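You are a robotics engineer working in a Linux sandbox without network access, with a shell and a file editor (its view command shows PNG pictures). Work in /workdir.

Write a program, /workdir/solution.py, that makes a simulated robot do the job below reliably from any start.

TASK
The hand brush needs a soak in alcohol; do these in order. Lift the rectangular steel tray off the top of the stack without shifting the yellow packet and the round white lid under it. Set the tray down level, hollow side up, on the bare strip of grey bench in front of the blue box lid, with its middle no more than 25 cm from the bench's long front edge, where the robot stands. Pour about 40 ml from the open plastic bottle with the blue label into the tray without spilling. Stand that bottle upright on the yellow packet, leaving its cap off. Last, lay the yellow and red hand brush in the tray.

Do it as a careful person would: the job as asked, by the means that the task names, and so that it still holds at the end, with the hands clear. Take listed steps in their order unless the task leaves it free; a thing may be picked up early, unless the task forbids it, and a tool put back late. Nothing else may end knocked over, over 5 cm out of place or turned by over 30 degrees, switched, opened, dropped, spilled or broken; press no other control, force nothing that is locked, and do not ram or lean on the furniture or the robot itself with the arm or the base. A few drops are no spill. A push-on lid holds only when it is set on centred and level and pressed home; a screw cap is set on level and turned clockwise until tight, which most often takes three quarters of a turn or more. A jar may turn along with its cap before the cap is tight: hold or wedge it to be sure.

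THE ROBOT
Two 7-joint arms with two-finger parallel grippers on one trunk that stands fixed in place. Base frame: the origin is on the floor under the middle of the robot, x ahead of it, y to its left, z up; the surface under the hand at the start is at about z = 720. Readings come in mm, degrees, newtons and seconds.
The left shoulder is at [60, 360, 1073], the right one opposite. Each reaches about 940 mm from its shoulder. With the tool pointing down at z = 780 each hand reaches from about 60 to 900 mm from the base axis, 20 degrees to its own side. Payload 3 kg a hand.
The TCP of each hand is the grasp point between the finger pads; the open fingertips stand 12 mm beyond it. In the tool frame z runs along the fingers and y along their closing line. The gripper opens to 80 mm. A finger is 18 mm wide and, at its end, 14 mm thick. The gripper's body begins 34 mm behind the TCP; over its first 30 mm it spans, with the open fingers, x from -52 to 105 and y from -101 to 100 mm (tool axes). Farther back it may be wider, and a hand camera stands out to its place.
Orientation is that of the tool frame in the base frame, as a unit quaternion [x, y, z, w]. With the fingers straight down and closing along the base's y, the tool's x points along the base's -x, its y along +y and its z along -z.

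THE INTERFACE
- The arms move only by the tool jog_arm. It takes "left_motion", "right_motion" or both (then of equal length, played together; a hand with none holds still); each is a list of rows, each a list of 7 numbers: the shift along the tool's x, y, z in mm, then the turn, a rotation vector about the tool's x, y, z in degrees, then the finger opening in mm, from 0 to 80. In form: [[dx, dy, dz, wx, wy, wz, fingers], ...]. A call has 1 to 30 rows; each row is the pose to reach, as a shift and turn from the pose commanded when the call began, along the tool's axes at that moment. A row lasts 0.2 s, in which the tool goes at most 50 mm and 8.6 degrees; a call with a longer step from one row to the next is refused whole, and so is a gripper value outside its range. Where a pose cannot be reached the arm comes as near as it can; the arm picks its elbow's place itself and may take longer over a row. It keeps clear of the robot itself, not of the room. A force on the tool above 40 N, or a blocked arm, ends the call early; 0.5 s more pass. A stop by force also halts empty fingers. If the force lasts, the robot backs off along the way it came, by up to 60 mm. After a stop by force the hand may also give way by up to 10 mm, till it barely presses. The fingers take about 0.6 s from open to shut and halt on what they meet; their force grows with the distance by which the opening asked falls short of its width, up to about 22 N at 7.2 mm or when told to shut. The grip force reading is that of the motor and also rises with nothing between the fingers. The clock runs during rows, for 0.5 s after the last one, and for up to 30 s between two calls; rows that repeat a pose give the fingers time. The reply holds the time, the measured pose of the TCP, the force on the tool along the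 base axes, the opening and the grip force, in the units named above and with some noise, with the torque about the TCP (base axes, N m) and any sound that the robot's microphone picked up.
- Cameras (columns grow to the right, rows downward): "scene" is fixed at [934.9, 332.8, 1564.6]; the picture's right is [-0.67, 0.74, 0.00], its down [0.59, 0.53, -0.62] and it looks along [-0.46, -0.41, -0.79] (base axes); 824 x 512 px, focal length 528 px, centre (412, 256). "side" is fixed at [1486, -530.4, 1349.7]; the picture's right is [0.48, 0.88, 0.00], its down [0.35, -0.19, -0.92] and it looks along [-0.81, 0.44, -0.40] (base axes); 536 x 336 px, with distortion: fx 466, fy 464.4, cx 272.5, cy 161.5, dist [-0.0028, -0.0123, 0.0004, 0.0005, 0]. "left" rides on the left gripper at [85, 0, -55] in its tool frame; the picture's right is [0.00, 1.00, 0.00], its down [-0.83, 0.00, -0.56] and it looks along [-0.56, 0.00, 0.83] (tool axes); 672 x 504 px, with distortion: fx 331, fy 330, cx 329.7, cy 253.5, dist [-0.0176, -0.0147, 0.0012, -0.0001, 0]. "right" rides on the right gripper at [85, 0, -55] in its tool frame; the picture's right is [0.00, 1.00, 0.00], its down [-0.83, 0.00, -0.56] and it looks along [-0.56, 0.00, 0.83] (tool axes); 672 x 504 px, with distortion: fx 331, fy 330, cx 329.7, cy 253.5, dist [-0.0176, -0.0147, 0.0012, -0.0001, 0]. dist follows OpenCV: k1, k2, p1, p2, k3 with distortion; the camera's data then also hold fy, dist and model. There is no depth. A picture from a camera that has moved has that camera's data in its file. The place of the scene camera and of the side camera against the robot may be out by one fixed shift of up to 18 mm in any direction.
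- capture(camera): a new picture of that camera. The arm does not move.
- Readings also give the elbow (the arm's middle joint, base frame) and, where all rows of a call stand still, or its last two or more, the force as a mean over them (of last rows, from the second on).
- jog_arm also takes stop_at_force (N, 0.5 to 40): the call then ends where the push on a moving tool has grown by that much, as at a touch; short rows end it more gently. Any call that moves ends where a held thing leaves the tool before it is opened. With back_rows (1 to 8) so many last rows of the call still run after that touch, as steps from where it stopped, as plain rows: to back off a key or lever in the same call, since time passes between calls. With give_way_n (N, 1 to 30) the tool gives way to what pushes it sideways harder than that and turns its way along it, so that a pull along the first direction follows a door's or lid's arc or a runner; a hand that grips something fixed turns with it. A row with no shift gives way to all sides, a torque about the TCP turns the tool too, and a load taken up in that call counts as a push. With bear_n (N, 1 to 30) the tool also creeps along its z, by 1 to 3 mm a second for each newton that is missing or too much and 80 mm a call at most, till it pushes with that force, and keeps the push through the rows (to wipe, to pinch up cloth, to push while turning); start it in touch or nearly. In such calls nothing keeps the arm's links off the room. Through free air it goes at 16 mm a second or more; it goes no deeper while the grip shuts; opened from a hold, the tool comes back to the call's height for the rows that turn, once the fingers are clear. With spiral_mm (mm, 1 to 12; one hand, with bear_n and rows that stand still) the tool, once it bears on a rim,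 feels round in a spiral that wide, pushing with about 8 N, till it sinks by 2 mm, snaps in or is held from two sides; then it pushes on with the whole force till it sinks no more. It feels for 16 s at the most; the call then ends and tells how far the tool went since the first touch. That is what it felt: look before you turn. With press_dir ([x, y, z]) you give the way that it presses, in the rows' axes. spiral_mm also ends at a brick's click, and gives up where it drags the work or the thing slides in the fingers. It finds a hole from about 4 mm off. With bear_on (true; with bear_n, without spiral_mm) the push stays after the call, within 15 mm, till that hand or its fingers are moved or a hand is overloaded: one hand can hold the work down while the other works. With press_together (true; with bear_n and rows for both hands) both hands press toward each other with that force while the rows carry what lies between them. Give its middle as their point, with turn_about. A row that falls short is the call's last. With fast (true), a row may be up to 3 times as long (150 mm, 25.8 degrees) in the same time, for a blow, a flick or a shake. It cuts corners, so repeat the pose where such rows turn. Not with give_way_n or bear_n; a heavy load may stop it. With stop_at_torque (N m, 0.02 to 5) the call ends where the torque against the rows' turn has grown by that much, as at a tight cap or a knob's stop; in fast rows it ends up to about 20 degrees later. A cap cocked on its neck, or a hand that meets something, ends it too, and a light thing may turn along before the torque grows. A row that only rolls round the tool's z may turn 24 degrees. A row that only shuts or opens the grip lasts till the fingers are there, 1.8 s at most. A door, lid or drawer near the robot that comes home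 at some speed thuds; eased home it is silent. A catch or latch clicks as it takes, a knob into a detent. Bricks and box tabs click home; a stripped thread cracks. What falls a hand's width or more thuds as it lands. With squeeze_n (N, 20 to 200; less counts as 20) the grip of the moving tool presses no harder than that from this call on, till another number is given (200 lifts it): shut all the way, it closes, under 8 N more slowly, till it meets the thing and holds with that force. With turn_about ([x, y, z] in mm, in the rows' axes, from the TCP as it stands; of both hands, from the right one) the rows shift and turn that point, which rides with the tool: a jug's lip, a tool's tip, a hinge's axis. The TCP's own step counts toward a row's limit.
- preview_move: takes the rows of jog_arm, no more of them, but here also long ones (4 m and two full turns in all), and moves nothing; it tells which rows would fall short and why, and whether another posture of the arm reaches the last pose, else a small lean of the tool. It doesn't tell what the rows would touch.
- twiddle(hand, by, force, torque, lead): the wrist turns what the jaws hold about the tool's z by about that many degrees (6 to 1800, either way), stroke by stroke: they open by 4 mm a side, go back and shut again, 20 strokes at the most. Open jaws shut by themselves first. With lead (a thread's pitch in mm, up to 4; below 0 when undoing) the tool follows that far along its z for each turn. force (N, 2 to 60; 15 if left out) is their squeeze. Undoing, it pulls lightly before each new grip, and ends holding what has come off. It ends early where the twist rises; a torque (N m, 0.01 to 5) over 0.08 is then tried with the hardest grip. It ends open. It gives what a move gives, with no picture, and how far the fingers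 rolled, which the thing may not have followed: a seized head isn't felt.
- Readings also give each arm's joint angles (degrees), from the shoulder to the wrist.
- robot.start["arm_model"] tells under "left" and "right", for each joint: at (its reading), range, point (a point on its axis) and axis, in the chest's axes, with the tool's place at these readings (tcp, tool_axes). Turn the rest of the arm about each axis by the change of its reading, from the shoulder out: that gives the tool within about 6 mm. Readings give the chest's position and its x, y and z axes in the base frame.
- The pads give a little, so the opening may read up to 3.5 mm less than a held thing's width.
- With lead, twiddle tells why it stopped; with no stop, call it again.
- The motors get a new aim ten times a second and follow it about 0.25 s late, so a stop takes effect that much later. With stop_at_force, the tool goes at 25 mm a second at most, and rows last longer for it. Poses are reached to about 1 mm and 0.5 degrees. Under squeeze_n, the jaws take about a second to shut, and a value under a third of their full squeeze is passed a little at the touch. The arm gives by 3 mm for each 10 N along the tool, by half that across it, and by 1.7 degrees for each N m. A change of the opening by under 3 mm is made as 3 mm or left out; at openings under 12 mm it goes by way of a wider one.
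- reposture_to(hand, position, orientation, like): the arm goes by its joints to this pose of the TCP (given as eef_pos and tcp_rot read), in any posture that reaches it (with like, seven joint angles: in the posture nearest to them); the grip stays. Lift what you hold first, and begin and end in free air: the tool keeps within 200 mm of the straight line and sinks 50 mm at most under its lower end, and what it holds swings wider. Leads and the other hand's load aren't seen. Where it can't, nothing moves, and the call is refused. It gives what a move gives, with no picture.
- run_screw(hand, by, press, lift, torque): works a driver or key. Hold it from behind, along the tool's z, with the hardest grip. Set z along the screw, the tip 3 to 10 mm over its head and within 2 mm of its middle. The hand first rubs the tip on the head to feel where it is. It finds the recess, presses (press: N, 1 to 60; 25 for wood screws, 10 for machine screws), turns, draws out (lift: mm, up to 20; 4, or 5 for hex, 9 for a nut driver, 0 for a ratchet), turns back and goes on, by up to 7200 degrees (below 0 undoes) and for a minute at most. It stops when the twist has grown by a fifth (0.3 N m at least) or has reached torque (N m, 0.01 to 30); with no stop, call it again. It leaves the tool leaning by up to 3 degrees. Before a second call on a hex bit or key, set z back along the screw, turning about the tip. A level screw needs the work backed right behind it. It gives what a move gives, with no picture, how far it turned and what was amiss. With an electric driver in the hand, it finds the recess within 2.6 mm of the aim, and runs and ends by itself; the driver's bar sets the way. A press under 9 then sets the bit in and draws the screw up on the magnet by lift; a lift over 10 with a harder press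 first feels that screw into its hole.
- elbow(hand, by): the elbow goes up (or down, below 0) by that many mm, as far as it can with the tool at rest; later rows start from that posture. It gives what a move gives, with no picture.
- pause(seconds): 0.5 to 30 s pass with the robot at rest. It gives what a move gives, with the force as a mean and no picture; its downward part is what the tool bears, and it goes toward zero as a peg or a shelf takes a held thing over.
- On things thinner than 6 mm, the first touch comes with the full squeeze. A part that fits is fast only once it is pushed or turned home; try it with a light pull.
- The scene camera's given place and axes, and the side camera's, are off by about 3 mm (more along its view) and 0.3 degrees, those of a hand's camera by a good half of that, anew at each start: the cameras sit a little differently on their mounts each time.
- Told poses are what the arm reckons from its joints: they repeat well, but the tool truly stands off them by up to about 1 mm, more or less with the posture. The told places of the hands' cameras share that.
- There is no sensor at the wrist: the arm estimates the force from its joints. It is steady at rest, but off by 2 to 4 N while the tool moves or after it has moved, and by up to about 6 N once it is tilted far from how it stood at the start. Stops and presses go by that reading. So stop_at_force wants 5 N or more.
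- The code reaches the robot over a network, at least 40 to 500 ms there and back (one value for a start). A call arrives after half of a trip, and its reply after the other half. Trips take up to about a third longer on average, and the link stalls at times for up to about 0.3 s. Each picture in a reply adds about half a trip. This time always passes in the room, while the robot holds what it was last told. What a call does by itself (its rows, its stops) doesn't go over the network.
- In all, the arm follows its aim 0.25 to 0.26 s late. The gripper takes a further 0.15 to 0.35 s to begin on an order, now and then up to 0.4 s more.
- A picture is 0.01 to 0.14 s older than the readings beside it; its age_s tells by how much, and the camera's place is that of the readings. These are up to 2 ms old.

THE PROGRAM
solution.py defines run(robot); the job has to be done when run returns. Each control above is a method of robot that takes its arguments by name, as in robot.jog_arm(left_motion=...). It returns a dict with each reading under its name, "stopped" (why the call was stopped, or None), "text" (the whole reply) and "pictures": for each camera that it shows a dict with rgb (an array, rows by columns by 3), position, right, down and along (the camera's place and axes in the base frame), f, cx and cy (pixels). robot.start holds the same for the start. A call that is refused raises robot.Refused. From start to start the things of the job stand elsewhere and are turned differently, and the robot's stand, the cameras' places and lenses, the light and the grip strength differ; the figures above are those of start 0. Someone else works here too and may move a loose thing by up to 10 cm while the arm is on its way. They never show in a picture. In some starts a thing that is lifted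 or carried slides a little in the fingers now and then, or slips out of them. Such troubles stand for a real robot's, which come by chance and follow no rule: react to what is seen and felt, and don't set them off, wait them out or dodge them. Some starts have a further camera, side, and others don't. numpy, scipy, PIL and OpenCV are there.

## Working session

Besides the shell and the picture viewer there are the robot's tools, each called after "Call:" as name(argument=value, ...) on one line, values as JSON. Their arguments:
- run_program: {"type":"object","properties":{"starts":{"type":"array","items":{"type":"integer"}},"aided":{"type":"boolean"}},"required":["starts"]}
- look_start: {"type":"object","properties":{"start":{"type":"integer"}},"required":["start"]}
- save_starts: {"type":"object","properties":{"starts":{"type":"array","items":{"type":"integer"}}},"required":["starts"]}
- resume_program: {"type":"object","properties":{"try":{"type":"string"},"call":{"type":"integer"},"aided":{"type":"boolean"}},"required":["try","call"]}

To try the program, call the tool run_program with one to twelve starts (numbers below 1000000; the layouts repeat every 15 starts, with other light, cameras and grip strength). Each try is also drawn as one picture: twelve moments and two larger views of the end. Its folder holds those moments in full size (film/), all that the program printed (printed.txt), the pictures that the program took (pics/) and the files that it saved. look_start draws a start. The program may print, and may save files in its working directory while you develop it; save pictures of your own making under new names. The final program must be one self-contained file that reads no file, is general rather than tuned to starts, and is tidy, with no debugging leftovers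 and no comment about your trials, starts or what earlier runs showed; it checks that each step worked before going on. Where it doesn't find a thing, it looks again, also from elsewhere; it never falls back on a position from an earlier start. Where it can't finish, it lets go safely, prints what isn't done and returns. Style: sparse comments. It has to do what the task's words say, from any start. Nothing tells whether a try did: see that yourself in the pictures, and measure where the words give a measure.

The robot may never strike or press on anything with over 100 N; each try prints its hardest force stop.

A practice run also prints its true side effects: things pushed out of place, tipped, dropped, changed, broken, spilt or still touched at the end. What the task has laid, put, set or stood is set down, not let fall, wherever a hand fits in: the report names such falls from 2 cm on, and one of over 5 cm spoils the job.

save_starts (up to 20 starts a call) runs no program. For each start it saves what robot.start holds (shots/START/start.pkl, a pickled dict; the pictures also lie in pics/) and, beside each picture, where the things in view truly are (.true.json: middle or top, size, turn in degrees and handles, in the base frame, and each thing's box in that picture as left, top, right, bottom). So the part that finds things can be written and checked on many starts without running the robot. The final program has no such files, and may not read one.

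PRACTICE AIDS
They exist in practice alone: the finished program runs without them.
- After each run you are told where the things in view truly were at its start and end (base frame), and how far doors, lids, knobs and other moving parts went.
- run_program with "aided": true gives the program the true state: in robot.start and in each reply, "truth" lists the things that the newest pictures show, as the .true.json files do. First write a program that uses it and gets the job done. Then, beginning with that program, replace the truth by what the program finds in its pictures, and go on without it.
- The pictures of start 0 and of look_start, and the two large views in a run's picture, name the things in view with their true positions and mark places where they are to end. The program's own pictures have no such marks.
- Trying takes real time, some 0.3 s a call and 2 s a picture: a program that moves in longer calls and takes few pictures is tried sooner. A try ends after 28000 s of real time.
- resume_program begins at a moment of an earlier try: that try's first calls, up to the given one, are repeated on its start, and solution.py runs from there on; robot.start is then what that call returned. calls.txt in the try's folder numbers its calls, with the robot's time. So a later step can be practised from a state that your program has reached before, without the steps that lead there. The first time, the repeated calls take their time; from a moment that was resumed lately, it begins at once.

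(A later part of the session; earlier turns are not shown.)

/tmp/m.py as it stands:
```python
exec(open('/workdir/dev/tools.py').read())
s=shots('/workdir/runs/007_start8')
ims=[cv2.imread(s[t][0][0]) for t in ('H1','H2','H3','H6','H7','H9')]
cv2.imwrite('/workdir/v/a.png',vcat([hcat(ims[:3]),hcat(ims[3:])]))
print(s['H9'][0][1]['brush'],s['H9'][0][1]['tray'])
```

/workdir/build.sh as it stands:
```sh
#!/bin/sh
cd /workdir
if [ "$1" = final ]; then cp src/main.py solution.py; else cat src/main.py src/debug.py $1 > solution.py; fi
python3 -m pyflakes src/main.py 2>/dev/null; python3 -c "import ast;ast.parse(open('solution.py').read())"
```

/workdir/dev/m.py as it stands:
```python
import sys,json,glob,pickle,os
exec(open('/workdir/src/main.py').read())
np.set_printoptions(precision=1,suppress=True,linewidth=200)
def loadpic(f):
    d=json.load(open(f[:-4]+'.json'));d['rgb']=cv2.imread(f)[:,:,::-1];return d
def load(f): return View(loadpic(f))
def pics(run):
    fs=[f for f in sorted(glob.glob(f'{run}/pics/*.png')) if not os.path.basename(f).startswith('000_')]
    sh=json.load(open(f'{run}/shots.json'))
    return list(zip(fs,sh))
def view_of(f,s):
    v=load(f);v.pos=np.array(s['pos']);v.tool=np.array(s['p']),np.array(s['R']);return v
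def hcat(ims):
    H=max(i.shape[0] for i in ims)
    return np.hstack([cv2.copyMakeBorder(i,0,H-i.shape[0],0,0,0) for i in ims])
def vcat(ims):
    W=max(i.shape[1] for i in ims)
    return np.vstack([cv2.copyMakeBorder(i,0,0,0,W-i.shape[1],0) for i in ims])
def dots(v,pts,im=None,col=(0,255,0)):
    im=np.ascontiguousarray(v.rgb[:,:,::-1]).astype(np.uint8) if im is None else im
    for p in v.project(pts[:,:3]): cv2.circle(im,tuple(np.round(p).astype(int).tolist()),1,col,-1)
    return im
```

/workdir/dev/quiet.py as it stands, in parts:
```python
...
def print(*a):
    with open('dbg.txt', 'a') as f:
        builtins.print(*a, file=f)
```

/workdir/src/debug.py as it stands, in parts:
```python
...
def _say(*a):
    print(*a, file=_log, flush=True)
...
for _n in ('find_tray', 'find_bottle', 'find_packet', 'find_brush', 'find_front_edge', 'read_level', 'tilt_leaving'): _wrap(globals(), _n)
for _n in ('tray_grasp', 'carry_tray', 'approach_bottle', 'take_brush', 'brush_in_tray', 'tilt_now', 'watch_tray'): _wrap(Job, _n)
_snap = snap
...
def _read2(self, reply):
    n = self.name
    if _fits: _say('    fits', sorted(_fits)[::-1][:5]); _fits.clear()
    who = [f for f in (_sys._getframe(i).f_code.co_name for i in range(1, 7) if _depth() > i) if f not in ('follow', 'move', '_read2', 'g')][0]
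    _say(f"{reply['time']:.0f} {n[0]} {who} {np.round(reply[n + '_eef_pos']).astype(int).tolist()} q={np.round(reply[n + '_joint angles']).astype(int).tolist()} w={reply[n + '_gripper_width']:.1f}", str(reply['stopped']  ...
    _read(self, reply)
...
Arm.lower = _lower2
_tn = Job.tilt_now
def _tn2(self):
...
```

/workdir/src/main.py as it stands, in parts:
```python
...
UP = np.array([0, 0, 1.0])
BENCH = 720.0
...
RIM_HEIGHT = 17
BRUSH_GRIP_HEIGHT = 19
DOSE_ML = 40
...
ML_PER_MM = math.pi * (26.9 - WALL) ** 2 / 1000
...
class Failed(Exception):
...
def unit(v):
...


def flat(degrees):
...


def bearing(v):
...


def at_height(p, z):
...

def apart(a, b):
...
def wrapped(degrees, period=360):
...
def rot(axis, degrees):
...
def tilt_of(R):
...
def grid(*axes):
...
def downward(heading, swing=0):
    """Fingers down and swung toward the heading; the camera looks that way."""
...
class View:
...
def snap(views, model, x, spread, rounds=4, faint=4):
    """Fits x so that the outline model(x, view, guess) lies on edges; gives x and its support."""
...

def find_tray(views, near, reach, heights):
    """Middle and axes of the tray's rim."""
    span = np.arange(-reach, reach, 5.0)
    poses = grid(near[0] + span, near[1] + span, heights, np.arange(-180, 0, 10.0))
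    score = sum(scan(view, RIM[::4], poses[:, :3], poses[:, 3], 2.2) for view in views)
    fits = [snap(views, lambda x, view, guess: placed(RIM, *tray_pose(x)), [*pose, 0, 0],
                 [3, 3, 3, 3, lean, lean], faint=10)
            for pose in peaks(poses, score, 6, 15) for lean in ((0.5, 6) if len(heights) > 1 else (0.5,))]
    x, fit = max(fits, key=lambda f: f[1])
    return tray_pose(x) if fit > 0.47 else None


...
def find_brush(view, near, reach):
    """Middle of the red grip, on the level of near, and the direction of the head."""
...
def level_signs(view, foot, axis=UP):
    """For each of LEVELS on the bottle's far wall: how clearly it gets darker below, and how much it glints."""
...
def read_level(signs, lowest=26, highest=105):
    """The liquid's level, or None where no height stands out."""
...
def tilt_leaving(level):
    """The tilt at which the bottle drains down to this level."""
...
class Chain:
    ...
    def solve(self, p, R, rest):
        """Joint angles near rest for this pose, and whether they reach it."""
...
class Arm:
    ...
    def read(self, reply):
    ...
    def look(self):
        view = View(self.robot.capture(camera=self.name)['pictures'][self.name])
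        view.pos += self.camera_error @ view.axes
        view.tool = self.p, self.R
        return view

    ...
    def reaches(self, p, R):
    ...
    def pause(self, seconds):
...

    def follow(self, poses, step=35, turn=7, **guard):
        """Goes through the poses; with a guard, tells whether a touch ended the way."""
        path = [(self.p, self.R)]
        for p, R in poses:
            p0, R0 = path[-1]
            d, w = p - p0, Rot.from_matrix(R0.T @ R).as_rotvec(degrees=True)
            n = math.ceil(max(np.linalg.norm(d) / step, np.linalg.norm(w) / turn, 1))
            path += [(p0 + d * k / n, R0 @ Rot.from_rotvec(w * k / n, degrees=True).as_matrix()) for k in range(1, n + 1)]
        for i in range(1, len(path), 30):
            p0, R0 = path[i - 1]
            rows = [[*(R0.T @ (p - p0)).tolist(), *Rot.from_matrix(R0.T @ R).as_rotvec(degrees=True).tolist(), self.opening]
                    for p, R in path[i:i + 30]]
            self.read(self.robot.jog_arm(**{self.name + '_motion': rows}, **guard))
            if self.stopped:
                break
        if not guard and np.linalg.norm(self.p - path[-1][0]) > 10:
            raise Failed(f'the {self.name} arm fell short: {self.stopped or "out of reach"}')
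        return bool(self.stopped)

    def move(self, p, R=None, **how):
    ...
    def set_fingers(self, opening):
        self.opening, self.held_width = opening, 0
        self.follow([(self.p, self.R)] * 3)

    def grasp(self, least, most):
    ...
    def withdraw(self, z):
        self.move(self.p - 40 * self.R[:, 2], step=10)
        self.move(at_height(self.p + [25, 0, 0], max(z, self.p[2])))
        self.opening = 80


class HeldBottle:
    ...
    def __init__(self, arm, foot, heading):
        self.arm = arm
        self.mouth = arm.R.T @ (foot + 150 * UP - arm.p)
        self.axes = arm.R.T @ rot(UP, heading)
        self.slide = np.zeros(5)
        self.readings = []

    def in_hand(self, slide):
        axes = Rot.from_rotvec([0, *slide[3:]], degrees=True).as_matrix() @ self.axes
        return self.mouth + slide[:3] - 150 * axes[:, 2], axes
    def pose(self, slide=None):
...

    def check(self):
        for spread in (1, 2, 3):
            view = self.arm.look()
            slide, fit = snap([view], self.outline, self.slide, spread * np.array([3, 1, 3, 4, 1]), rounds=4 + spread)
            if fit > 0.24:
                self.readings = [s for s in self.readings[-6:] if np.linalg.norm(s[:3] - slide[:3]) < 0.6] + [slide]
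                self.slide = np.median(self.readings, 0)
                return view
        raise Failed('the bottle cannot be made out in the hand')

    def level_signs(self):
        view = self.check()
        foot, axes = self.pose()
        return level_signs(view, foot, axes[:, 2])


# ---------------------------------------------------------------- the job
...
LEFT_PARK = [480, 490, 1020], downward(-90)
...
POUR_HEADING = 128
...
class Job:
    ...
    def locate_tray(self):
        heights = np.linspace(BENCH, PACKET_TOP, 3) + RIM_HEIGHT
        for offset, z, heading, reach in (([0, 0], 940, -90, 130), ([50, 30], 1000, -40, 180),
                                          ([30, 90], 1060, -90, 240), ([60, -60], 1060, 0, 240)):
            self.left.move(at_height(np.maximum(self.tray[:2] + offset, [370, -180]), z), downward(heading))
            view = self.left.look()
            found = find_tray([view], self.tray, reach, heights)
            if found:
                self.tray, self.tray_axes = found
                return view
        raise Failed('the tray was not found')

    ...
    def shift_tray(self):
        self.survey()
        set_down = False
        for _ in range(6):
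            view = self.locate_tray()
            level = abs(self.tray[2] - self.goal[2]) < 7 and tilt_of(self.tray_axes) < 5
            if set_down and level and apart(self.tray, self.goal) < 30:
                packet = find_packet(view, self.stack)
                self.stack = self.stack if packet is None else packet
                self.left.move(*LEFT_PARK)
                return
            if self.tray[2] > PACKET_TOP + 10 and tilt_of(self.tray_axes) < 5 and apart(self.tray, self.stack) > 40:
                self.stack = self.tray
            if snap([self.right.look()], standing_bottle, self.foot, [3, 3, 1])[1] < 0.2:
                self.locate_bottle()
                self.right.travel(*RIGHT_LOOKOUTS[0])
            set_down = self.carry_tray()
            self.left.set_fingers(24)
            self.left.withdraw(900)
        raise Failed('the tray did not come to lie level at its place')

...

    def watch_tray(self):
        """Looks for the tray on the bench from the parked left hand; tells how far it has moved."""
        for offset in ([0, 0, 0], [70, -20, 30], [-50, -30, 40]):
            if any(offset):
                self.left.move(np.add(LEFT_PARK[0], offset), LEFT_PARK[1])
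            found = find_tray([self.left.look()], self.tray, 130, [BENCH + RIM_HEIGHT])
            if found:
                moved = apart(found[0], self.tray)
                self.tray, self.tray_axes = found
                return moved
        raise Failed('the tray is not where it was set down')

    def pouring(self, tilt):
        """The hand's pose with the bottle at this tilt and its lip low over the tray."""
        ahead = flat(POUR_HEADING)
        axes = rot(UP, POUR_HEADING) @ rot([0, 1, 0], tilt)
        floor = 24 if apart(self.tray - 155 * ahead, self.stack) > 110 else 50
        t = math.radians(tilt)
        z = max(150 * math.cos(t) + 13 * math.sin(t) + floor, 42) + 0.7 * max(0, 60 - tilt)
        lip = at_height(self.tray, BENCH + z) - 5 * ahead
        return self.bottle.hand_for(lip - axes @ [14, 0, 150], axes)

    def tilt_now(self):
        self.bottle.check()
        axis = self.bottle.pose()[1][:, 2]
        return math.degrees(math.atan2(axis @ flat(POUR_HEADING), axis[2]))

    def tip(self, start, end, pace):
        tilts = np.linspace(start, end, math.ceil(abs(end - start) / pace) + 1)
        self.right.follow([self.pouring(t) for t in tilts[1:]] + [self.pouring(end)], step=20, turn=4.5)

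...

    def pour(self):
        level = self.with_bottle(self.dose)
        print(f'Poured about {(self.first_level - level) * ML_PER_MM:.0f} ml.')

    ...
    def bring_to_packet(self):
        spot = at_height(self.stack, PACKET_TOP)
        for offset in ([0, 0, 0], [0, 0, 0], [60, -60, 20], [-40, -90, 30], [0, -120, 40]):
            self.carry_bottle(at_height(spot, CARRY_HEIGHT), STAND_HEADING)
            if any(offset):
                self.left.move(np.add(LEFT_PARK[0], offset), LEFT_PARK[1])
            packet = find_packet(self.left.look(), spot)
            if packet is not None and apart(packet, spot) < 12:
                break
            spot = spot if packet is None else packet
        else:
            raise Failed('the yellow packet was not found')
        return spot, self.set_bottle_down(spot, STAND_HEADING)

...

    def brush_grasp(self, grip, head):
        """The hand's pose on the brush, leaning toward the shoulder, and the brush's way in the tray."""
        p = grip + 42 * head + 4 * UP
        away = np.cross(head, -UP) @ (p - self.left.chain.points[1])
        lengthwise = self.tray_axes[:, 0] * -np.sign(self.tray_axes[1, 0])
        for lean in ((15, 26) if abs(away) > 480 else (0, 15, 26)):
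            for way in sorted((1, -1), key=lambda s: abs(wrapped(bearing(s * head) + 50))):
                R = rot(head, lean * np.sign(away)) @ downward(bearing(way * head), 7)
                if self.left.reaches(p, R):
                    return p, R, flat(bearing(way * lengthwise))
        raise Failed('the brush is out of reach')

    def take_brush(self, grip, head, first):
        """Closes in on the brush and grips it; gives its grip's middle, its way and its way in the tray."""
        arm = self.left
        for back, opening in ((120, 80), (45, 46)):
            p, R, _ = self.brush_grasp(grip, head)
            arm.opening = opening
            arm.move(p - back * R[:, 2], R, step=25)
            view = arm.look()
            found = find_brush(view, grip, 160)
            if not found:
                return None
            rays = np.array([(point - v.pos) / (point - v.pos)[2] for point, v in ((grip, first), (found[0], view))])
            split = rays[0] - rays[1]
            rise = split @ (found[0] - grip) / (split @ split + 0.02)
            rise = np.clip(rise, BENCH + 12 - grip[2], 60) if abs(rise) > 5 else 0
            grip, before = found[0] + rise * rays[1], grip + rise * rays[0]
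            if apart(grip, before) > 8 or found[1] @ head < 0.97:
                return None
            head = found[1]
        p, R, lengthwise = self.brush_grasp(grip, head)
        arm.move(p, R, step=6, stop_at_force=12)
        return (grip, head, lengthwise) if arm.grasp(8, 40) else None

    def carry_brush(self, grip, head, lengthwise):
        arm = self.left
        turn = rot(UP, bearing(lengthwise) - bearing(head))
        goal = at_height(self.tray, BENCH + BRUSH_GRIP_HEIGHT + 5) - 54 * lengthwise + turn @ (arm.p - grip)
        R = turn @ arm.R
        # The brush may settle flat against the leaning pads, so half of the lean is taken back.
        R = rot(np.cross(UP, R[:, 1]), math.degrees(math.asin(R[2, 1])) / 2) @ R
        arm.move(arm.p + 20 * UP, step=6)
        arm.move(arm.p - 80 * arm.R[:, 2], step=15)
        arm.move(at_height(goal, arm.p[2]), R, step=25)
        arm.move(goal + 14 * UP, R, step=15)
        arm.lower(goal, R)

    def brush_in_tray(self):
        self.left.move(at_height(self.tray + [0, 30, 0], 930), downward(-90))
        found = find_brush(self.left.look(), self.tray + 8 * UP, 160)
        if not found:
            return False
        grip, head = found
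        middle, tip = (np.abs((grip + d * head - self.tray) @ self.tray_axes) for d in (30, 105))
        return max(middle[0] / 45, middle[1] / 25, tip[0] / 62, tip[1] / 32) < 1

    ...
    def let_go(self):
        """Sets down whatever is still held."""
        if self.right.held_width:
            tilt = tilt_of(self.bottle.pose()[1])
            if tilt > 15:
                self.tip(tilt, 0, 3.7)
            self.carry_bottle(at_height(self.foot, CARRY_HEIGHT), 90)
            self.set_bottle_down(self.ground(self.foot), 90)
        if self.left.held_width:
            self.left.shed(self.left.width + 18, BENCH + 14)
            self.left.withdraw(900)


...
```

```bash
cd /workdir && python3 - <<'E'
s=open('src/main.py').read()
def rep(a,b,n=1):
    global s
    assert s.count(a)==n,(s.count(a),a)
    s=s.replace(a,b)
def between(a,b,new):
    global s
    i=s.index(a);j=s.index(b,i);s=s[:i]+new+s[j:]
rep("BRUSH_GRIP_HEIGHT = 19","BRUSH_TOP = 22")
s=s.replace("BRUSH_GRIP_HEIGHT","BRUSH_TOP")
rep("def find_tray(views, near, reach, heights):","def find_tray(views, near, reach, heights, least=0.38):")
rep("if fit > 0.47 else None","if fit > least else None")
rep("find_tray([view], self.tray, reach, heights)","find_tray([view], self.tray, reach, heights, least=0.47)")
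rep("""        view = View(self.robot.capture(camera=self.name)['pictures'][self.name])
""","""        reply = self.robot.capture(camera=self.name)
        self.read(reply)
        view = View(reply['pictures'][self.name])
""")
rep("def follow(self, poses, step=35, turn=7, **guard):","def follow(self, poses, step=35, turn=7, slack=10, **guard):")
rep("path[-1][0]) > 10:","path[-1][0]) > slack:")
rep("self.follow([(self.p, self.R)] * 3)","self.follow([(self.p, self.R)] * 3, slack=math.inf)")
rep("self.move(self.p - 40 * self.R[:, 2], step=10)","self.move(self.p - 40 * self.R[:, 2], step=10, slack=25)")
rep("""        self.slide = np.zeros(5)
        self.readings = []
""","""        self.slide = np.zeros(5)
        self.slid = False
        view = arm.look()
        self.eye, self.eye_axes = arm.R.T @ (view.pos - arm.p), view.axes @ arm.R
""")
between("    def check(self):","    def level_signs(self):",'''    def check(self):
        for spread in (1, 2, 3):
            view = self.arm.look()
            view.pos, view.axes = self.arm.p + self.arm.R @ self.eye, self.eye_axes @ self.arm.R.T
            slide, fit = snap([view], self.outline, self.slide, spread * np.array([3, 1, 3, 4, 1]), rounds=4 + spread)
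            if fit > 0.24:
                self.slid = np.linalg.norm(slide[:3] - self.slide[:3]) > 0.6
                # The angle shows best while the bottle is upright.
                if self.slid:
                    self.slide = slide
                elif tilt_of(self.pose()[1]) < 10:
                    self.slide = (self.slide + slide) / 2
                return view
        raise Failed('the bottle cannot be made out in the hand')

''')
rep("""                self.left.move(*LEFT_PARK)
                return
""","""                self.watch_from([0, 0, 0])
                return
""")
between("    def watch_tray(self):","    def pouring(self",'''    def watch_from(self, offset):
        p = at_height(self.tray, 945) + [15, 150, 0] + offset
        if np.linalg.norm(p - self.left.p) > 15:
            self.left.move(p, downward(-90))

    def watch_tray(self):
        """Looks for the tray on the bench with the left hand; tells how far it has moved."""
        for offset in ([0, 0, 0], [70, 0, 30], [-20, 30, 70]):
            self.watch_from(offset)
            found = find_tray([self.left.look()], self.tray, 130, [BENCH + RIM_HEIGHT], least=0.33)
            if found:
                moved = apart(found[0], self.tray)
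                self.tray, self.tray_axes = found
                return moved
        raise Failed('the tray is not where it was set down')

''')
between("    def tilt_now(self):","    def tip(self",'''    def tilt_now(self):
        axis = self.bottle.pose()[1][:, 2]
        return math.degrees(math.atan2(axis @ flat(POUR_HEADING), axis[2]))

''')
between("    def tip(self","    def pour(self):",'''    def tip(self, end, pace):
        start = self.tilt_now()
        tilts = np.linspace(start, end, math.ceil(abs(end - start) / pace) + 1)
        self.right.follow([self.pouring(t) for t in tilts[1:]] + [self.pouring(end)], step=20, turn=4.5)

    def drain(self, goal):
        """Tips the bottle to the goal tilt and lets it run out; gives up if it slides in the fingers."""
        for short, pace in ((36, 4), (20, 2), (8, 1.5), (4.5, 0.6), (2.3, 0.4), (0.7, 0.4), (0.15, 0.4), (0, 0.4)):
            if goal - short > self.tilt_now() + 0.15:
                self.tip(goal - short, pace)
                self.bottle.check()
            if self.bottle.slid or short == 36 and self.watch_tray() > 8:
                return False
        self.right.pause(5)
        self.bottle.check()
        return not self.bottle.slid

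    def settled_signs(self):
        """Holds the bottle upright and looks at its level with both hands' cameras."""
        self.bottle.check()
        self.right.move(*self.pouring(0), step=10, turn=2)
        self.right.pause(2)
        signs = [self.bottle.level_signs()]
        for _ in range(2):
            view = self.left.look()
            foot, fit = snap([view], standing_bottle, self.bottle.pose()[0], [2, 2, 1])
            if fit > 0.2:
                signs.append(level_signs(view, foot))
        self.bottle.check()
        return signs

    def dose(self):
        self.watch_tray()
        self.right.move(*self.pouring(0), step=22, turn=4)
        for _ in range(4):
            self.signs += self.settled_signs()
            self.first_level = self.first_level or read_level(self.signs)
            if self.first_level:
                break
        else:
            raise Failed('the level in the bottle cannot be read')
        wanted = self.first_level - DOSE_ML / ML_PER_MM
        goal = tilt_leaving(wanted)
        for _ in range(8):
            drained = self.drain(goal)
            self.tip(0, 3.7)
            level = read_level(self.settled_signs(), wanted - 12, self.first_level + 3)
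            if drained and (level is None or (level - wanted) * ML_PER_MM < 6):
                return level or wanted
            if drained:
                goal += min(1.0, 0.7 * (tilt_leaving(wanted) - tilt_leaving(level)))
        raise Failed('too little ran out of the bottle')

''')
rep("""            if any(offset):
                self.left.move(np.add(LEFT_PARK[0], offset), LEFT_PARK[1])
            packet""","""            self.watch_from(offset)
            packet""")
rep("[60, -60, 20], [-40, -90, 30], [0, -120, 40]","[60, 0, 50], [-20, -30, 80], [0, -70, 110]")
between("    def brush_grasp(self","    def carry_brush(self",'''    def brush_grasp(self, grip, head):
        """The hand's pose across the brush's head, slanted no more than its reach demands."""
        middle = grip + 32 * head - 2.5 * UP
        outward = unit(at_height(middle - self.left.chain.points[1], 0))
        side = np.sign(np.cross(head, -UP) @ outward)
        ways = sorted((1, -1), key=lambda s: abs(wrapped(bearing(s * head) + 50)))
        slants = [(12, 7), (13, 12), (15, 13), (17, 14), (20, 14)]
        if apart(middle, self.left.chain.points[1]) < 600:
            slants.insert(0, (0, 0))
        for lean, swing in slants:
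            for way in ways:
                R = rot(head, lean * side) @ downward(bearing(way * head), swing)
                tips = grid([-9, 9], [-35, 35], [12]) @ R[2]
                p = middle - R[:, 2] * (max(1 - tips.min(), 17) - BRUSH_TOP + 2.5) / -R[2, 2]
                if self.left.reaches(p + 3 * outward, R):
                    return p, R
        raise Failed('the brush is out of reach')

    def take_brush(self, grip, head, first):
        """Closes in on the brush and grips it; gives its grip's middle and its head's direction."""
        arm = self.left
        for back, opening in ((120, 80), (45, 42)):
            p, R = self.brush_grasp(grip, head)
            arm.opening = opening
            arm.move(p - back * R[:, 2], R, step=25)
            view = arm.look()
            found = find_brush(view, grip, 160)
            if not found:
                return None
            rays = np.array([(point - v.pos) / (point - v.pos)[2] for point, v in ((grip, first), (found[0], view))])
            split = rays[0] - rays[1]
            rise = split @ (found[0] - grip) / (split @ split + 0.02)
            rise = np.clip(rise, BENCH + BRUSH_TOP - grip[2], 60) if abs(rise) > 9 else 0
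            grip, before = found[0] + rise * rays[1], grip + rise * rays[0]
            if apart(grip, before) > 8 or found[1] @ head < 0.97:
                return None
            head = found[1]
        arm.move(*self.brush_grasp(grip, head), step=6, stop_at_force=12)
        return (grip, head) if arm.grasp(20, 40) else None

''')
rep("""    def carry_brush(self, grip, head, lengthwise):
        arm = self.left
""","""    def carry_brush(self, grip, head):
        arm = self.left
        lengthwise = self.tray_axes[:, 0] * np.sign(self.tray_axes[1, 0] * (arm.R[:, 0] @ head))
""")
rep("BENCH + BRUSH_TOP + 5) - 54","BENCH + BRUSH_TOP + 3) - 54")
rep("self.tray + 8 * UP, 160","self.tray + 11 * UP, 160")
rep("""            tilt = tilt_of(self.bottle.pose()[1])
            if tilt > 15:
                self.tip(tilt, 0, 3.7)
""","""            if tilt_of(self.bottle.pose()[1]) > 15:
                self.tip(0, 3.7)
""")
open('src/main.py','w').write(s)
d=open('src/debug.py').read()
d=d[:d.index("_tn = Job.tilt_now")]
d=d.replace("'tilt_now', ","'drain', ")
d+='''
_tip = Job.tip
def _tip2(self, end, pace):
    z = self.right.R[:, 2]
    _say('    tilt %.2f hand %.2f slide %.2f -> %.2f' % (self.tilt_now(), math.degrees(math.atan2(-z[2], z @ flat(POUR_HEADING))), self.bottle.slide[3], end))
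    return _tip(self, end, pace)
Job.tip = _tip2
'''
d=d.replace("""    _say(f"{reply['time']""","""    if who != 'look': _say(f"{reply['time']""")
open('src/debug.py','w').write(d)
E
./build.sh; cat > /tmp/g.py <<'E'
exec(open('/workdir/dev/m.py').read())
class R_: start=pickle.load(open('shots/0/start.pkl','rb'))
j=Job(R_)
for c in ([820,62],[820,112],[820,12],[870,112],[405,238],[600,100]):
    g=np.array([*c,742.])-30.5*flat(-73)
    p,R=j.brush_grasp(g,flat(-73))
    q,ok=j.left.chain.solve(p,R,j.left.rest)
    print(c,p,'lean',round(math.degrees(math.asin(R[2,1])),1),'z',np.round(R[:,2],2).tolist(),q, np.round((grid([-9,9],[-35,-15.5,15.5],[12])@R[2])+p[2],1))
E
python3 /tmp/g.py
```

```text
[820, 62] [820.1  60.7 741. ] lean 12.0 z [0.23, -0.06, -0.97] [ 17.5  73.3   7.5  53.9 -13.2  39.8 -45.8] [723.1 721.  727.2 725.1 733.6 731.5]
[820, 112] [820.1 110.7 741. ] lean 12.0 z [0.23, -0.06, -0.97] [ 12.5  68.4   8.6  63.6 -14.4  35.1 -48.1] [723.1 721.  727.2 725.1 733.6 731.5]
[820, 12] [819.7  10.9 742.1] lean 13.0 z [0.27, -0.13, -0.95] [ 20.2  77.7   8.8  47.  -11.2  38.3 -45.9] [724.6 721.  729.  725.4 736.  732.4]
[870, 112] [869.2 111.1 743.3] lean 15.0 z [0.31, -0.14, -0.94] [ 12.3  81.2  10.   41.2  -9.1  38.7 -56.4] [724.9 721.  730.  726.  738.  734.1]
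[405, 238] [405.4 236.6 737. ] lean 0.0 z [0.0, 0.0, -1.0] [ 12.8  24.1   0.1 155.8 -29.5   0.1 -30.6] [725. 725. 725. 725. 725. 725.]
[600, 100] [600.1  98.7 741. ] lean 12.0 z [0.23, -0.06, -0.97] [ 22.   40.6   1.  120.1 -26.5   6.3 -25. ] [723.1 721.  727.2 725.1 733.6 731.5]
```

Call:
run_program(starts=[20,21,22,23,24,26])

```text
start 20: the program crashed; ended at 5 s after 3 calls; force stops 0; side effects: none; picture: runs/011_start20/film.png
truly, at the start (base frame, mm): steel dish for used swabs middle [380.0, 0.0, 771.0], turned -90.0 degrees; bench front top [378.0, 170.0, 720.0], turned -90.0 degrees; alcohol refill bottle middle [402.0, -351.0, 795.0], turned 105.0 degrees; yellow taped packet middle [380.0, 0.0, 747.0], turned -90.0 degrees; yellow hand brush middle [820.0, 62.0, 732.0], turned -73.0 degrees; blue screw cap middle [500.0, -250.0, 728.0], turned -90.0 degrees; cream brush cup middle [610.0, -570.0, 768.0], turned -90.0 degrees; black right sandal middle [716.0, 259.0, 760.0], turned 136.0 degrees; white wipe middle [775.0, -91.0, 750.0], its own corners [[769.0, -13.0, 747.0], [708.0, -155.0, 721.0], [822.0, -179.0, 720.0], [794.0, -19.0, 744.0]], 58% lying open; pale blue toothbrush middle [715.0, 91.0, 727.0], turned 95.0 degrees; sponge middle [750.0, -610.0, 736.0]
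truly, at the end (base frame, mm): steel dish for used swabs middle [380.0, 0.0, 771.0], turned -90.0 degrees; bench front top [378.0, 170.0, 720.0], turned -90.0 degrees; alcohol refill bottle middle [402.0, -351.0, 795.0], turned 105.0 degrees; yellow taped packet middle [380.0, 0.0, 747.0], turned -90.0 degrees; yellow hand brush middle [820.0, 62.0, 732.0], turned -73.0 degrees; white pail lid middle [380.0, 0.0, 726.0], turned -90.0 degrees; cream brush cup middle [610.0, -570.0, 768.0], turned -90.0 degrees; blue screw cap middle [500.0, -250.0, 728.0], turned -90.0 degrees; sponge middle [750.0, -610.0, 736.0]; pale blue toothbrush middle [715.0, 91.0, 727.0], turned 95.0 degrees; horsehair polish brush middle [600.0, -880.0, 738.0], turned -78.0 degrees
Traceback (most recent call last):
  File "solution.py", line 1021, in run
    step()
    ~~~~^^
  File "solution.py", line 711, in shift_tray
    self.survey()
    ~~~~~~~~~~~^^
  File "solution.py", line 614, in survey
    above.append(self.left.look())
                 ~~~~~~~~~~~~~~^^
  File "solution.py", line 1075, in _look2
    v = _look(self)
  File "solution.py", line 445, in look
    self.read(reply)
    ~~~~~~~~~^^^^^^^
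  File "solution.py", line 1070, in _read2
    _read(self, reply)
    ~~~~~^^^^^^^^^^^^^
  File "solution.py", line 434, in read
    self.p = np.array(reply[self.name + '_eef_pos'], float)
                      ~~~~~^^^^^^^^^^^^^^^^^^^^^^^^
KeyError: 'left_eef_pos'

start 21: the program crashed; ended at 5 s after 3 calls; force stops 0; side effects: none; picture: runs/011_start21/film.png
truly, at the start (base frame, mm): steel dish for used swabs middle [380.0, 0.0, 771.0], turned -90.0 degrees; bench front top [378.0, 170.0, 720.0], turned -90.0 degrees; alcohol refill bottle middle [362.0, -130.0, 795.0], turned 14.0 degrees; yellow taped packet middle [380.0, 0.0, 747.0], turned -90.0 degrees; yellow hand brush middle [820.0, 62.0, 732.0], turned -73.0 degrees; blue screw cap middle [500.0, -250.0, 728.0], turned -90.0 degrees; white pail lid middle [380.0, 0.0, 726.0], turned -90.0 degrees; white wipe middle [775.0, -91.0, 750.0], its own corners [[769.0, -13.0, 747.0], [708.0, -155.0, 721.0], [822.0, -179.0, 720.0], [794.0, -19.0, 744.0]], 58% lying open; black right sandal middle [716.0, 259.0, 760.0], turned 136.0 degrees
truly, at the end (base frame, mm): steel dish for used swabs middle [380.0, 0.0, 771.0], turned -90.0 degrees; bench front top [378.0, 170.0, 720.0], turned -90.0 degrees; alcohol refill bottle middle [362.0, -130.0, 795.0], turned 14.0 degrees; yellow taped packet middle [380.0, 0.0, 747.0], turned -90.0 degrees; yellow hand brush middle [820.0, 62.0, 732.0], turned -73.0 degrees; white pail lid middle [380.0, 0.0, 726.0], turned -90.0 degrees; cream brush cup middle [610.0, -570.0, 768.0], turned -90.0 degrees; blue screw cap middle [500.0, -250.0, 728.0], turned -90.0 degrees; sponge middle [750.0, -610.0, 736.0]; pale blue toothbrush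 middle [715.0, 91.0, 727.0], turned 95.0 degrees; horsehair polish brush middle [600.0, -880.0, 738.0], turned -78.0 degrees
Traceback (most recent call last):
  File "solution.py", line 1021, in run
    step()
    ~~~~^^
  File "solution.py", line 711, in shift_tray
    self.survey()
    ~~~~~~~~~~~^^
  File "solution.py", line 614, in survey
    above.append(self.left.look())
                 ~~~~~~~~~~~~~~^^
  File "solution.py", line 1075, in _look2
    v = _look(self)
  File "solution.py", line 445, in look
    self.read(reply)
    ~~~~~~~~~^^^^^^^
  File "solution.py", line 1070, in _read2
    _read(self, reply)
    ~~~~~^^^^^^^^^^^^^
  File "solution.py", line 434, in read
    self.p = np.array(reply[self.name + '_eef_pos'], float)
                      ~~~~~^^^^^^^^^^^^^^^^^^^^^^^^
KeyError: 'left_eef_pos'

start 22: the program crashed; ended at 4 s after 3 calls; force stops 0; side effects: none; picture: runs/011_start22/film.png
truly, at the start (base frame, mm): steel dish for used swabs middle [380.0, 0.0, 771.0], turned -90.0 degrees; bench front top [378.0, 170.0, 720.0], turned -90.0 degrees; alcohol refill bottle middle [504.0, -39.0, 795.0], turned -101.0 degrees; yellow taped packet middle [380.0, 0.0, 747.0], turned -90.0 degrees; yellow hand brush middle [820.0, 62.0, 732.0], turned -73.0 degrees; blue screw cap middle [500.0, -250.0, 728.0], turned -90.0 degrees; white wipe middle [775.0, -91.0, 750.0], its own corners [[769.0, -13.0, 747.0], [708.0, -155.0, 721.0], [822.0, -179.0, 720.0], [794.0, -19.0, 744.0]], 58% lying open; yellow tape roll middle [780.0, -48.0, 735.0], turned -50.0 degrees
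truly, at the end (base frame, mm): steel dish for used swabs middle [380.0, 0.0, 771.0], turned -90.0 degrees; bench front top [378.0, 170.0, 720.0], turned -90.0 degrees; alcohol refill bottle middle [504.0, -39.0, 795.0], turned -101.0 degrees; yellow taped packet middle [380.0, 0.0, 747.0], turned -90.0 degrees; yellow hand brush middle [820.0, 62.0, 732.0], turned -73.0 degrees; white pail lid middle [380.0, 0.0, 726.0], turned -90.0 degrees; cream brush cup middle [610.0, -570.0, 768.0], turned -90.0 degrees; blue screw cap middle [500.0, -250.0, 728.0], turned -90.0 degrees; sponge middle [750.0, -610.0, 736.0]; horsehair polish brush middle [600.0, -880.0, 738.0], turned -78.0 degrees; pale blue toothbrush middle [715.0, 91.0, 727.0], turned 95.0 degrees
Traceback (most recent call last):
  File "solution.py", line 1021, in run
    step()
    ~~~~^^
  File "solution.py", line 711, in shift_tray
    self.survey()
    ~~~~~~~~~~~^^
  File "solution.py", line 614, in survey
    above.append(self.left.look())
                 ~~~~~~~~~~~~~~^^
  File "solution.py", line 1075, in _look2
    v = _look(self)
  File "solution.py", line 445, in look
    self.read(reply)
    ~~~~~~~~~^^^^^^^
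  File "solution.py", line 1070, in _read2
    _read(self, reply)
    ~~~~~^^^^^^^^^^^^^
  File "solution.py", line 434, in read
    self.p = np.array(reply[self.name + '_eef_pos'], float)
                      ~~~~~^^^^^^^^^^^^^^^^^^^^^^^^
KeyError: 'left_eef_pos'

start 23: the program crashed; ended at 5 s after 3 calls; force stops 0; side effects: none; picture: runs/011_start23/film.png
truly, at the start (base frame, mm): steel dish for used swabs middle [430.0, 50.0, 771.0], turned -90.0 degrees; bench front top [428.0, 220.0, 720.0], turned -90.0 degrees; alcohol refill bottle middle [383.0, -257.0, 795.0], turned 8.0 degrees; yellow taped packet middle [430.0, 50.0, 747.0], turned -90.0 degrees; yellow hand brush middle [870.0, 112.0, 732.0], turned -73.0 degrees; blue screw cap middle [550.0, -200.0, 728.0], turned -90.0 degrees; black right sandal middle [766.0, 309.0, 760.0], turned 136.0 degrees; white pail lid middle [430.0, 50.0, 726.0], turned -90.0 degrees; white wipe middle [825.0, -41.0, 750.0], its own corners [[820.0, 37.0, 747.0], [758.0, -105.0, 721.0], [872.0, -129.0, 720.0], [844.0, 31.0, 744.0]], 58% lying open; pale blue toothbrush middle [765.0, 141.0, 727.0], turned 95.0 degrees
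truly, at the end (base frame, mm): steel dish for used swabs middle [430.0, 50.0, 771.0], turned -90.0 degrees; bench front top [428.0, 220.0, 720.0], turned -90.0 degrees; alcohol refill bottle middle [383.0, -257.0, 795.0], turned 8.0 degrees; yellow taped packet middle [430.0, 50.0, 747.0], turned -90.0 degrees; yellow hand brush middle [870.0, 112.0, 732.0], turned -73.0 degrees; white pail lid middle [430.0, 50.0, 726.0], turned -90.0 degrees; cream brush cup middle [660.0, -520.0, 768.0], turned -90.0 degrees; blue screw cap middle [550.0, -200.0, 728.0], turned -90.0 degrees; horsehair polish brush middle [650.0, -830.0, 738.0], turned -78.0 degrees
Traceback (most recent call last):
  File "solution.py", line 1021, in run
    step()
    ~~~~^^
  File "solution.py", line 711, in shift_tray
    self.survey()
    ~~~~~~~~~~~^^
  File "solution.py", line 614, in survey
    above.append(self.left.look())
                 ~~~~~~~~~~~~~~^^
  File "solution.py", line 1075, in _look2
    v = _look(self)
  File "solution.py", line 445, in look
    self.read(reply)
    ~~~~~~~~~^^^^^^^
  File "solution.py", line 1070, in _read2
    _read(self, reply)
    ~~~~~^^^^^^^^^^^^^
  File "solution.py", line 434, in read
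    self.p = np.array(reply[self.name + '_eef_pos'], float)
                      ~~~~~^^^^^^^^^^^^^^^^^^^^^^^^
KeyError: 'left_eef_pos'

start 24: the program crashed; ended at 5 s after 3 calls; force stops 0; side effects: none; picture: runs/011_start24/film.png
truly, at the start (base frame, mm): steel dish for used swabs middle [430.0, 50.0, 771.0], turned -90.0 degrees; bench front top [428.0, 220.0, 720.0], turned -90.0 degrees; alcohol refill bottle middle [387.0, -306.0, 795.0], turned 5.0 degrees; yellow taped packet middle [430.0, 50.0, 747.0], turned -90.0 degrees; yellow hand brush middle [870.0, 112.0, 732.0], turned -73.0 degrees; blue screw cap middle [550.0, -200.0, 728.0], turned -90.0 degrees; white pail lid middle [430.0, 50.0, 726.0], turned -90.0 degrees; black right sandal middle [766.0, 309.0, 760.0], turned 136.0 degrees; pale blue toothbrush middle [765.0, 141.0, 727.0], turned 95.0 degrees
truly, at the end (base frame, mm): steel dish for used swabs middle [430.0, 50.0, 771.0], turned -90.0 degrees; bench front top [428.0, 220.0, 720.0], turned -90.0 degrees; alcohol refill bottle middle [387.0, -306.0, 795.0], turned 5.0 degrees; yellow taped packet middle [430.0, 50.0, 747.0], turned -90.0 degrees; yellow hand brush middle [870.0, 112.0, 732.0], turned -73.0 degrees; white pail lid middle [430.0, 50.0, 726.0], turned -90.0 degrees; cream brush cup middle [660.0, -520.0, 768.0], turned -90.0 degrees; blue screw cap middle [550.0, -200.0, 728.0], turned -90.0 degrees
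Traceback (most recent call last):
  File "solution.py", line 1021, in run
    step()
    ~~~~^^
  File "solution.py", line 711, in shift_tray
    self.survey()
    ~~~~~~~~~~~^^
  File "solution.py", line 614, in survey
    above.append(self.left.look())
                 ~~~~~~~~~~~~~~^^
  File "solution.py", line 1075, in _look2
    v = _look(self)
  File "solution.py", line 445, in look
    self.read(reply)
    ~~~~~~~~~^^^^^^^
  File "solution.py", line 1070, in _read2
    _read(self, reply)
    ~~~~~^^^^^^^^^^^^^
  File "solution.py", line 434, in read
    self.p = np.array(reply[self.name + '_eef_pos'], float)
                      ~~~~~^^^^^^^^^^^^^^^^^^^^^^^^
KeyError: 'left_eef_pos'

start 26: the program crashed; ended at 4 s after 3 calls; force stops 0; side effects: none; picture: runs/011_start26/film.png
truly, at the start (base frame, mm): steel dish for used swabs middle [380.0, 0.0, 771.0], turned -90.0 degrees; bench front top [378.0, 170.0, 720.0], turned -90.0 degrees; alcohol refill bottle middle [287.0, -350.0, 795.0], turned 156.0 degrees; yellow taped packet middle [380.0, 0.0, 747.0], turned -90.0 degrees; yellow hand brush middle [820.0, 62.0, 732.0], turned -73.0 degrees; blue screw cap middle [500.0, -250.0, 728.0], turned -90.0 degrees; black right sandal middle [716.0, 259.0, 760.0], turned 136.0 degrees; pale blue toothbrush middle [715.0, 91.0, 727.0], turned 95.0 degrees; steel pump dish middle [930.0, 242.0, 815.0], slid to -0.0 (shut 0.0, open 6.0); steel pump collar middle [930.0, 242.0, 768.0], turned -81.0 degrees; white wipe middle [775.0, -91.0, 750.0], its own corners [[769.0, -13.0, 747.0], [708.0, -155.0, 721.0], [822.0, -179.0, 720.0], [794.0, -19.0, 744.0]], 58% lying open
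truly, at the end (base frame, mm): steel dish for used swabs middle [380.0, 0.0, 771.0], turned -90.0 degrees; bench front top [378.0, 170.0, 720.0], turned -90.0 degrees; alcohol refill bottle middle [287.0, -350.0, 795.0], turned 156.0 degrees; yellow taped packet middle [380.0, 0.0, 747.0], turned -90.0 degrees; yellow hand brush middle [820.0, 62.0, 732.0], turned -73.0 degrees; white pail lid middle [380.0, 0.0, 726.0], turned -90.0 degrees; cream brush cup middle [610.0, -570.0, 768.0], turned -90.0 degrees; sponge middle [750.0, -610.0, 736.0]; blue screw cap middle [500.0, -250.0, 728.0], turned -90.0 degrees; pale blue toothbrush middle [715.0, 91.0, 727.0], turned 95.0 degrees
truly, parts that move: steel pump dish slides from 0 (shut) to 6 (open) mm: -0 at the start, -0 to -0 on the way, -0 at the end
Traceback (most recent call last):
  File "solution.py", line 1021, in run
    step()
    ~~~~^^
  File "solution.py", line 711, in shift_tray
    self.survey()
    ~~~~~~~~~~~^^
  File "solution.py", line 614, in survey
    above.append(self.left.look())
                 ~~~~~~~~~~~~~~^^
  File "solution.py", line 1075, in _look2
    v = _look(self)
  File "solution.py", line 445, in look
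    self.read(reply)
    ~~~~~~~~~^^^^^^^
  File "solution.py", line 1070, in _read2
    _read(self, reply)
    ~~~~~^^^^^^^^^^^^^
  File "solution.py", line 434, in read
    self.p = np.array(reply[self.name + '_eef_pos'], float)
                      ~~~~~^^^^^^^^^^^^^^^^^^^^^^^^
KeyError: 'left_eef_pos'
```

```bash
cd /workdir && python3 - <<'E'
s=open('src/main.py').read()
a="""        reply = self.robot.capture(camera=self.name)
        self.read(reply)
        view = View(reply['pictures'][self.name])
"""
assert a in s
s=s.replace(a,"""        view = View(self.robot.capture(camera=self.name)['pictures'][self.name])
""")
open('src/main.py','w').write(s)
E
./build.sh
cat > dev/sum.py <<'E'
import sys,re,glob
for r in sorted(sum([glob.glob(a) for a in sys.argv[1:]],[]),key=lambda r:(r.split('_')[0],int(r.split('start')[1]))):
    try: t=open(r+'/dbg.txt').read()
    except OSError: continue
    lv=re.findall(r'read_level (\S+)',t);fin=re.findall(r'FINAL LEVEL (\S+)',t)
    tips=re.findall(r'tilt (\S+) hand (\S+) slide (\S+) -> 0.00',t)
    first=[l for l in lv if l!='None'][:1]
    ml=(float(first[0])-float(fin[-1]))*2.067 if first and fin and fin[-1]!='None' else float('nan')
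    print(r.split('/')[-1],'ml %.0f'%ml,'levels',','.join(lv),'goal',re.findall(r'tilt_leaving (\S+)',t)[:1],'tips',[(a,c) for a,b,c in tips],
      'tries t%d b%d br%d'%tuple(len(re.findall('> '+k,t)) for k in('carry_tray','approach_bottle','take_brush')),'drops',t.count('left the tool'),'bw',re.findall(r' l (?:carry_brush|lower) .* w=([1-9]\d\.\d)',t)[::4])
E
```

```text
(no output)
```

Call:
run_program(starts=[23])

```text
start 23: the program ran to its end; ended at 181 s after 113 calls; force stops 0; side effects: none; picture: runs/012_start23/film.png
truly, at the start (base frame, mm): steel dish for used swabs middle [430.0, 50.0, 771.0], turned -90.0 degrees; bench front top [428.0, 220.0, 720.0], turned -90.0 degrees; alcohol refill bottle middle [383.0, -257.0, 795.0], turned 8.0 degrees; yellow taped packet middle [430.0, 50.0, 747.0], turned -90.0 degrees; yellow hand brush middle [870.0, 112.0, 732.0], turned -73.0 degrees; blue screw cap middle [550.0, -200.0, 728.0], turned -90.0 degrees; black right sandal middle [766.0, 309.0, 760.0], turned 136.0 degrees; white pail lid middle [430.0, 50.0, 726.0], turned -90.0 degrees; white wipe middle [825.0, -41.0, 750.0], its own corners [[820.0, 37.0, 747.0], [758.0, -105.0, 721.0], [872.0, -129.0, 720.0], [844.0, 31.0, 744.0]], 58% lying open; pale blue toothbrush middle [765.0, 141.0, 727.0], turned 95.0 degrees
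truly, at the end (base frame, mm): steel dish for used swabs middle [454.0, 265.0, 729.0], turned -90.0 degrees; bench front top [428.0, 220.0, 720.0], turned -90.0 degrees; alcohol refill bottle middle [431.0, 41.0, 837.0], turned 17.0 degrees; yellow taped packet middle [430.0, 50.0, 747.0], turned -90.0 degrees; yellow hand brush middle [452.0, 290.0, 738.0], turned -92.0 degrees; blue screw cap middle [550.0, -200.0, 728.0], turned -90.0 degrees; cream brush cup middle [660.0, -520.0, 768.0], turned -90.0 degrees; black right sandal middle [766.0, 309.0, 760.0], turned 136.0 degrees
truly, parts that move: steel pump dish slides from 0 (shut) to 6 (open) mm: -0 at the start, -0 to -0 on the way, -0 at the end
Poured about 38 ml.
All steps are done.
```

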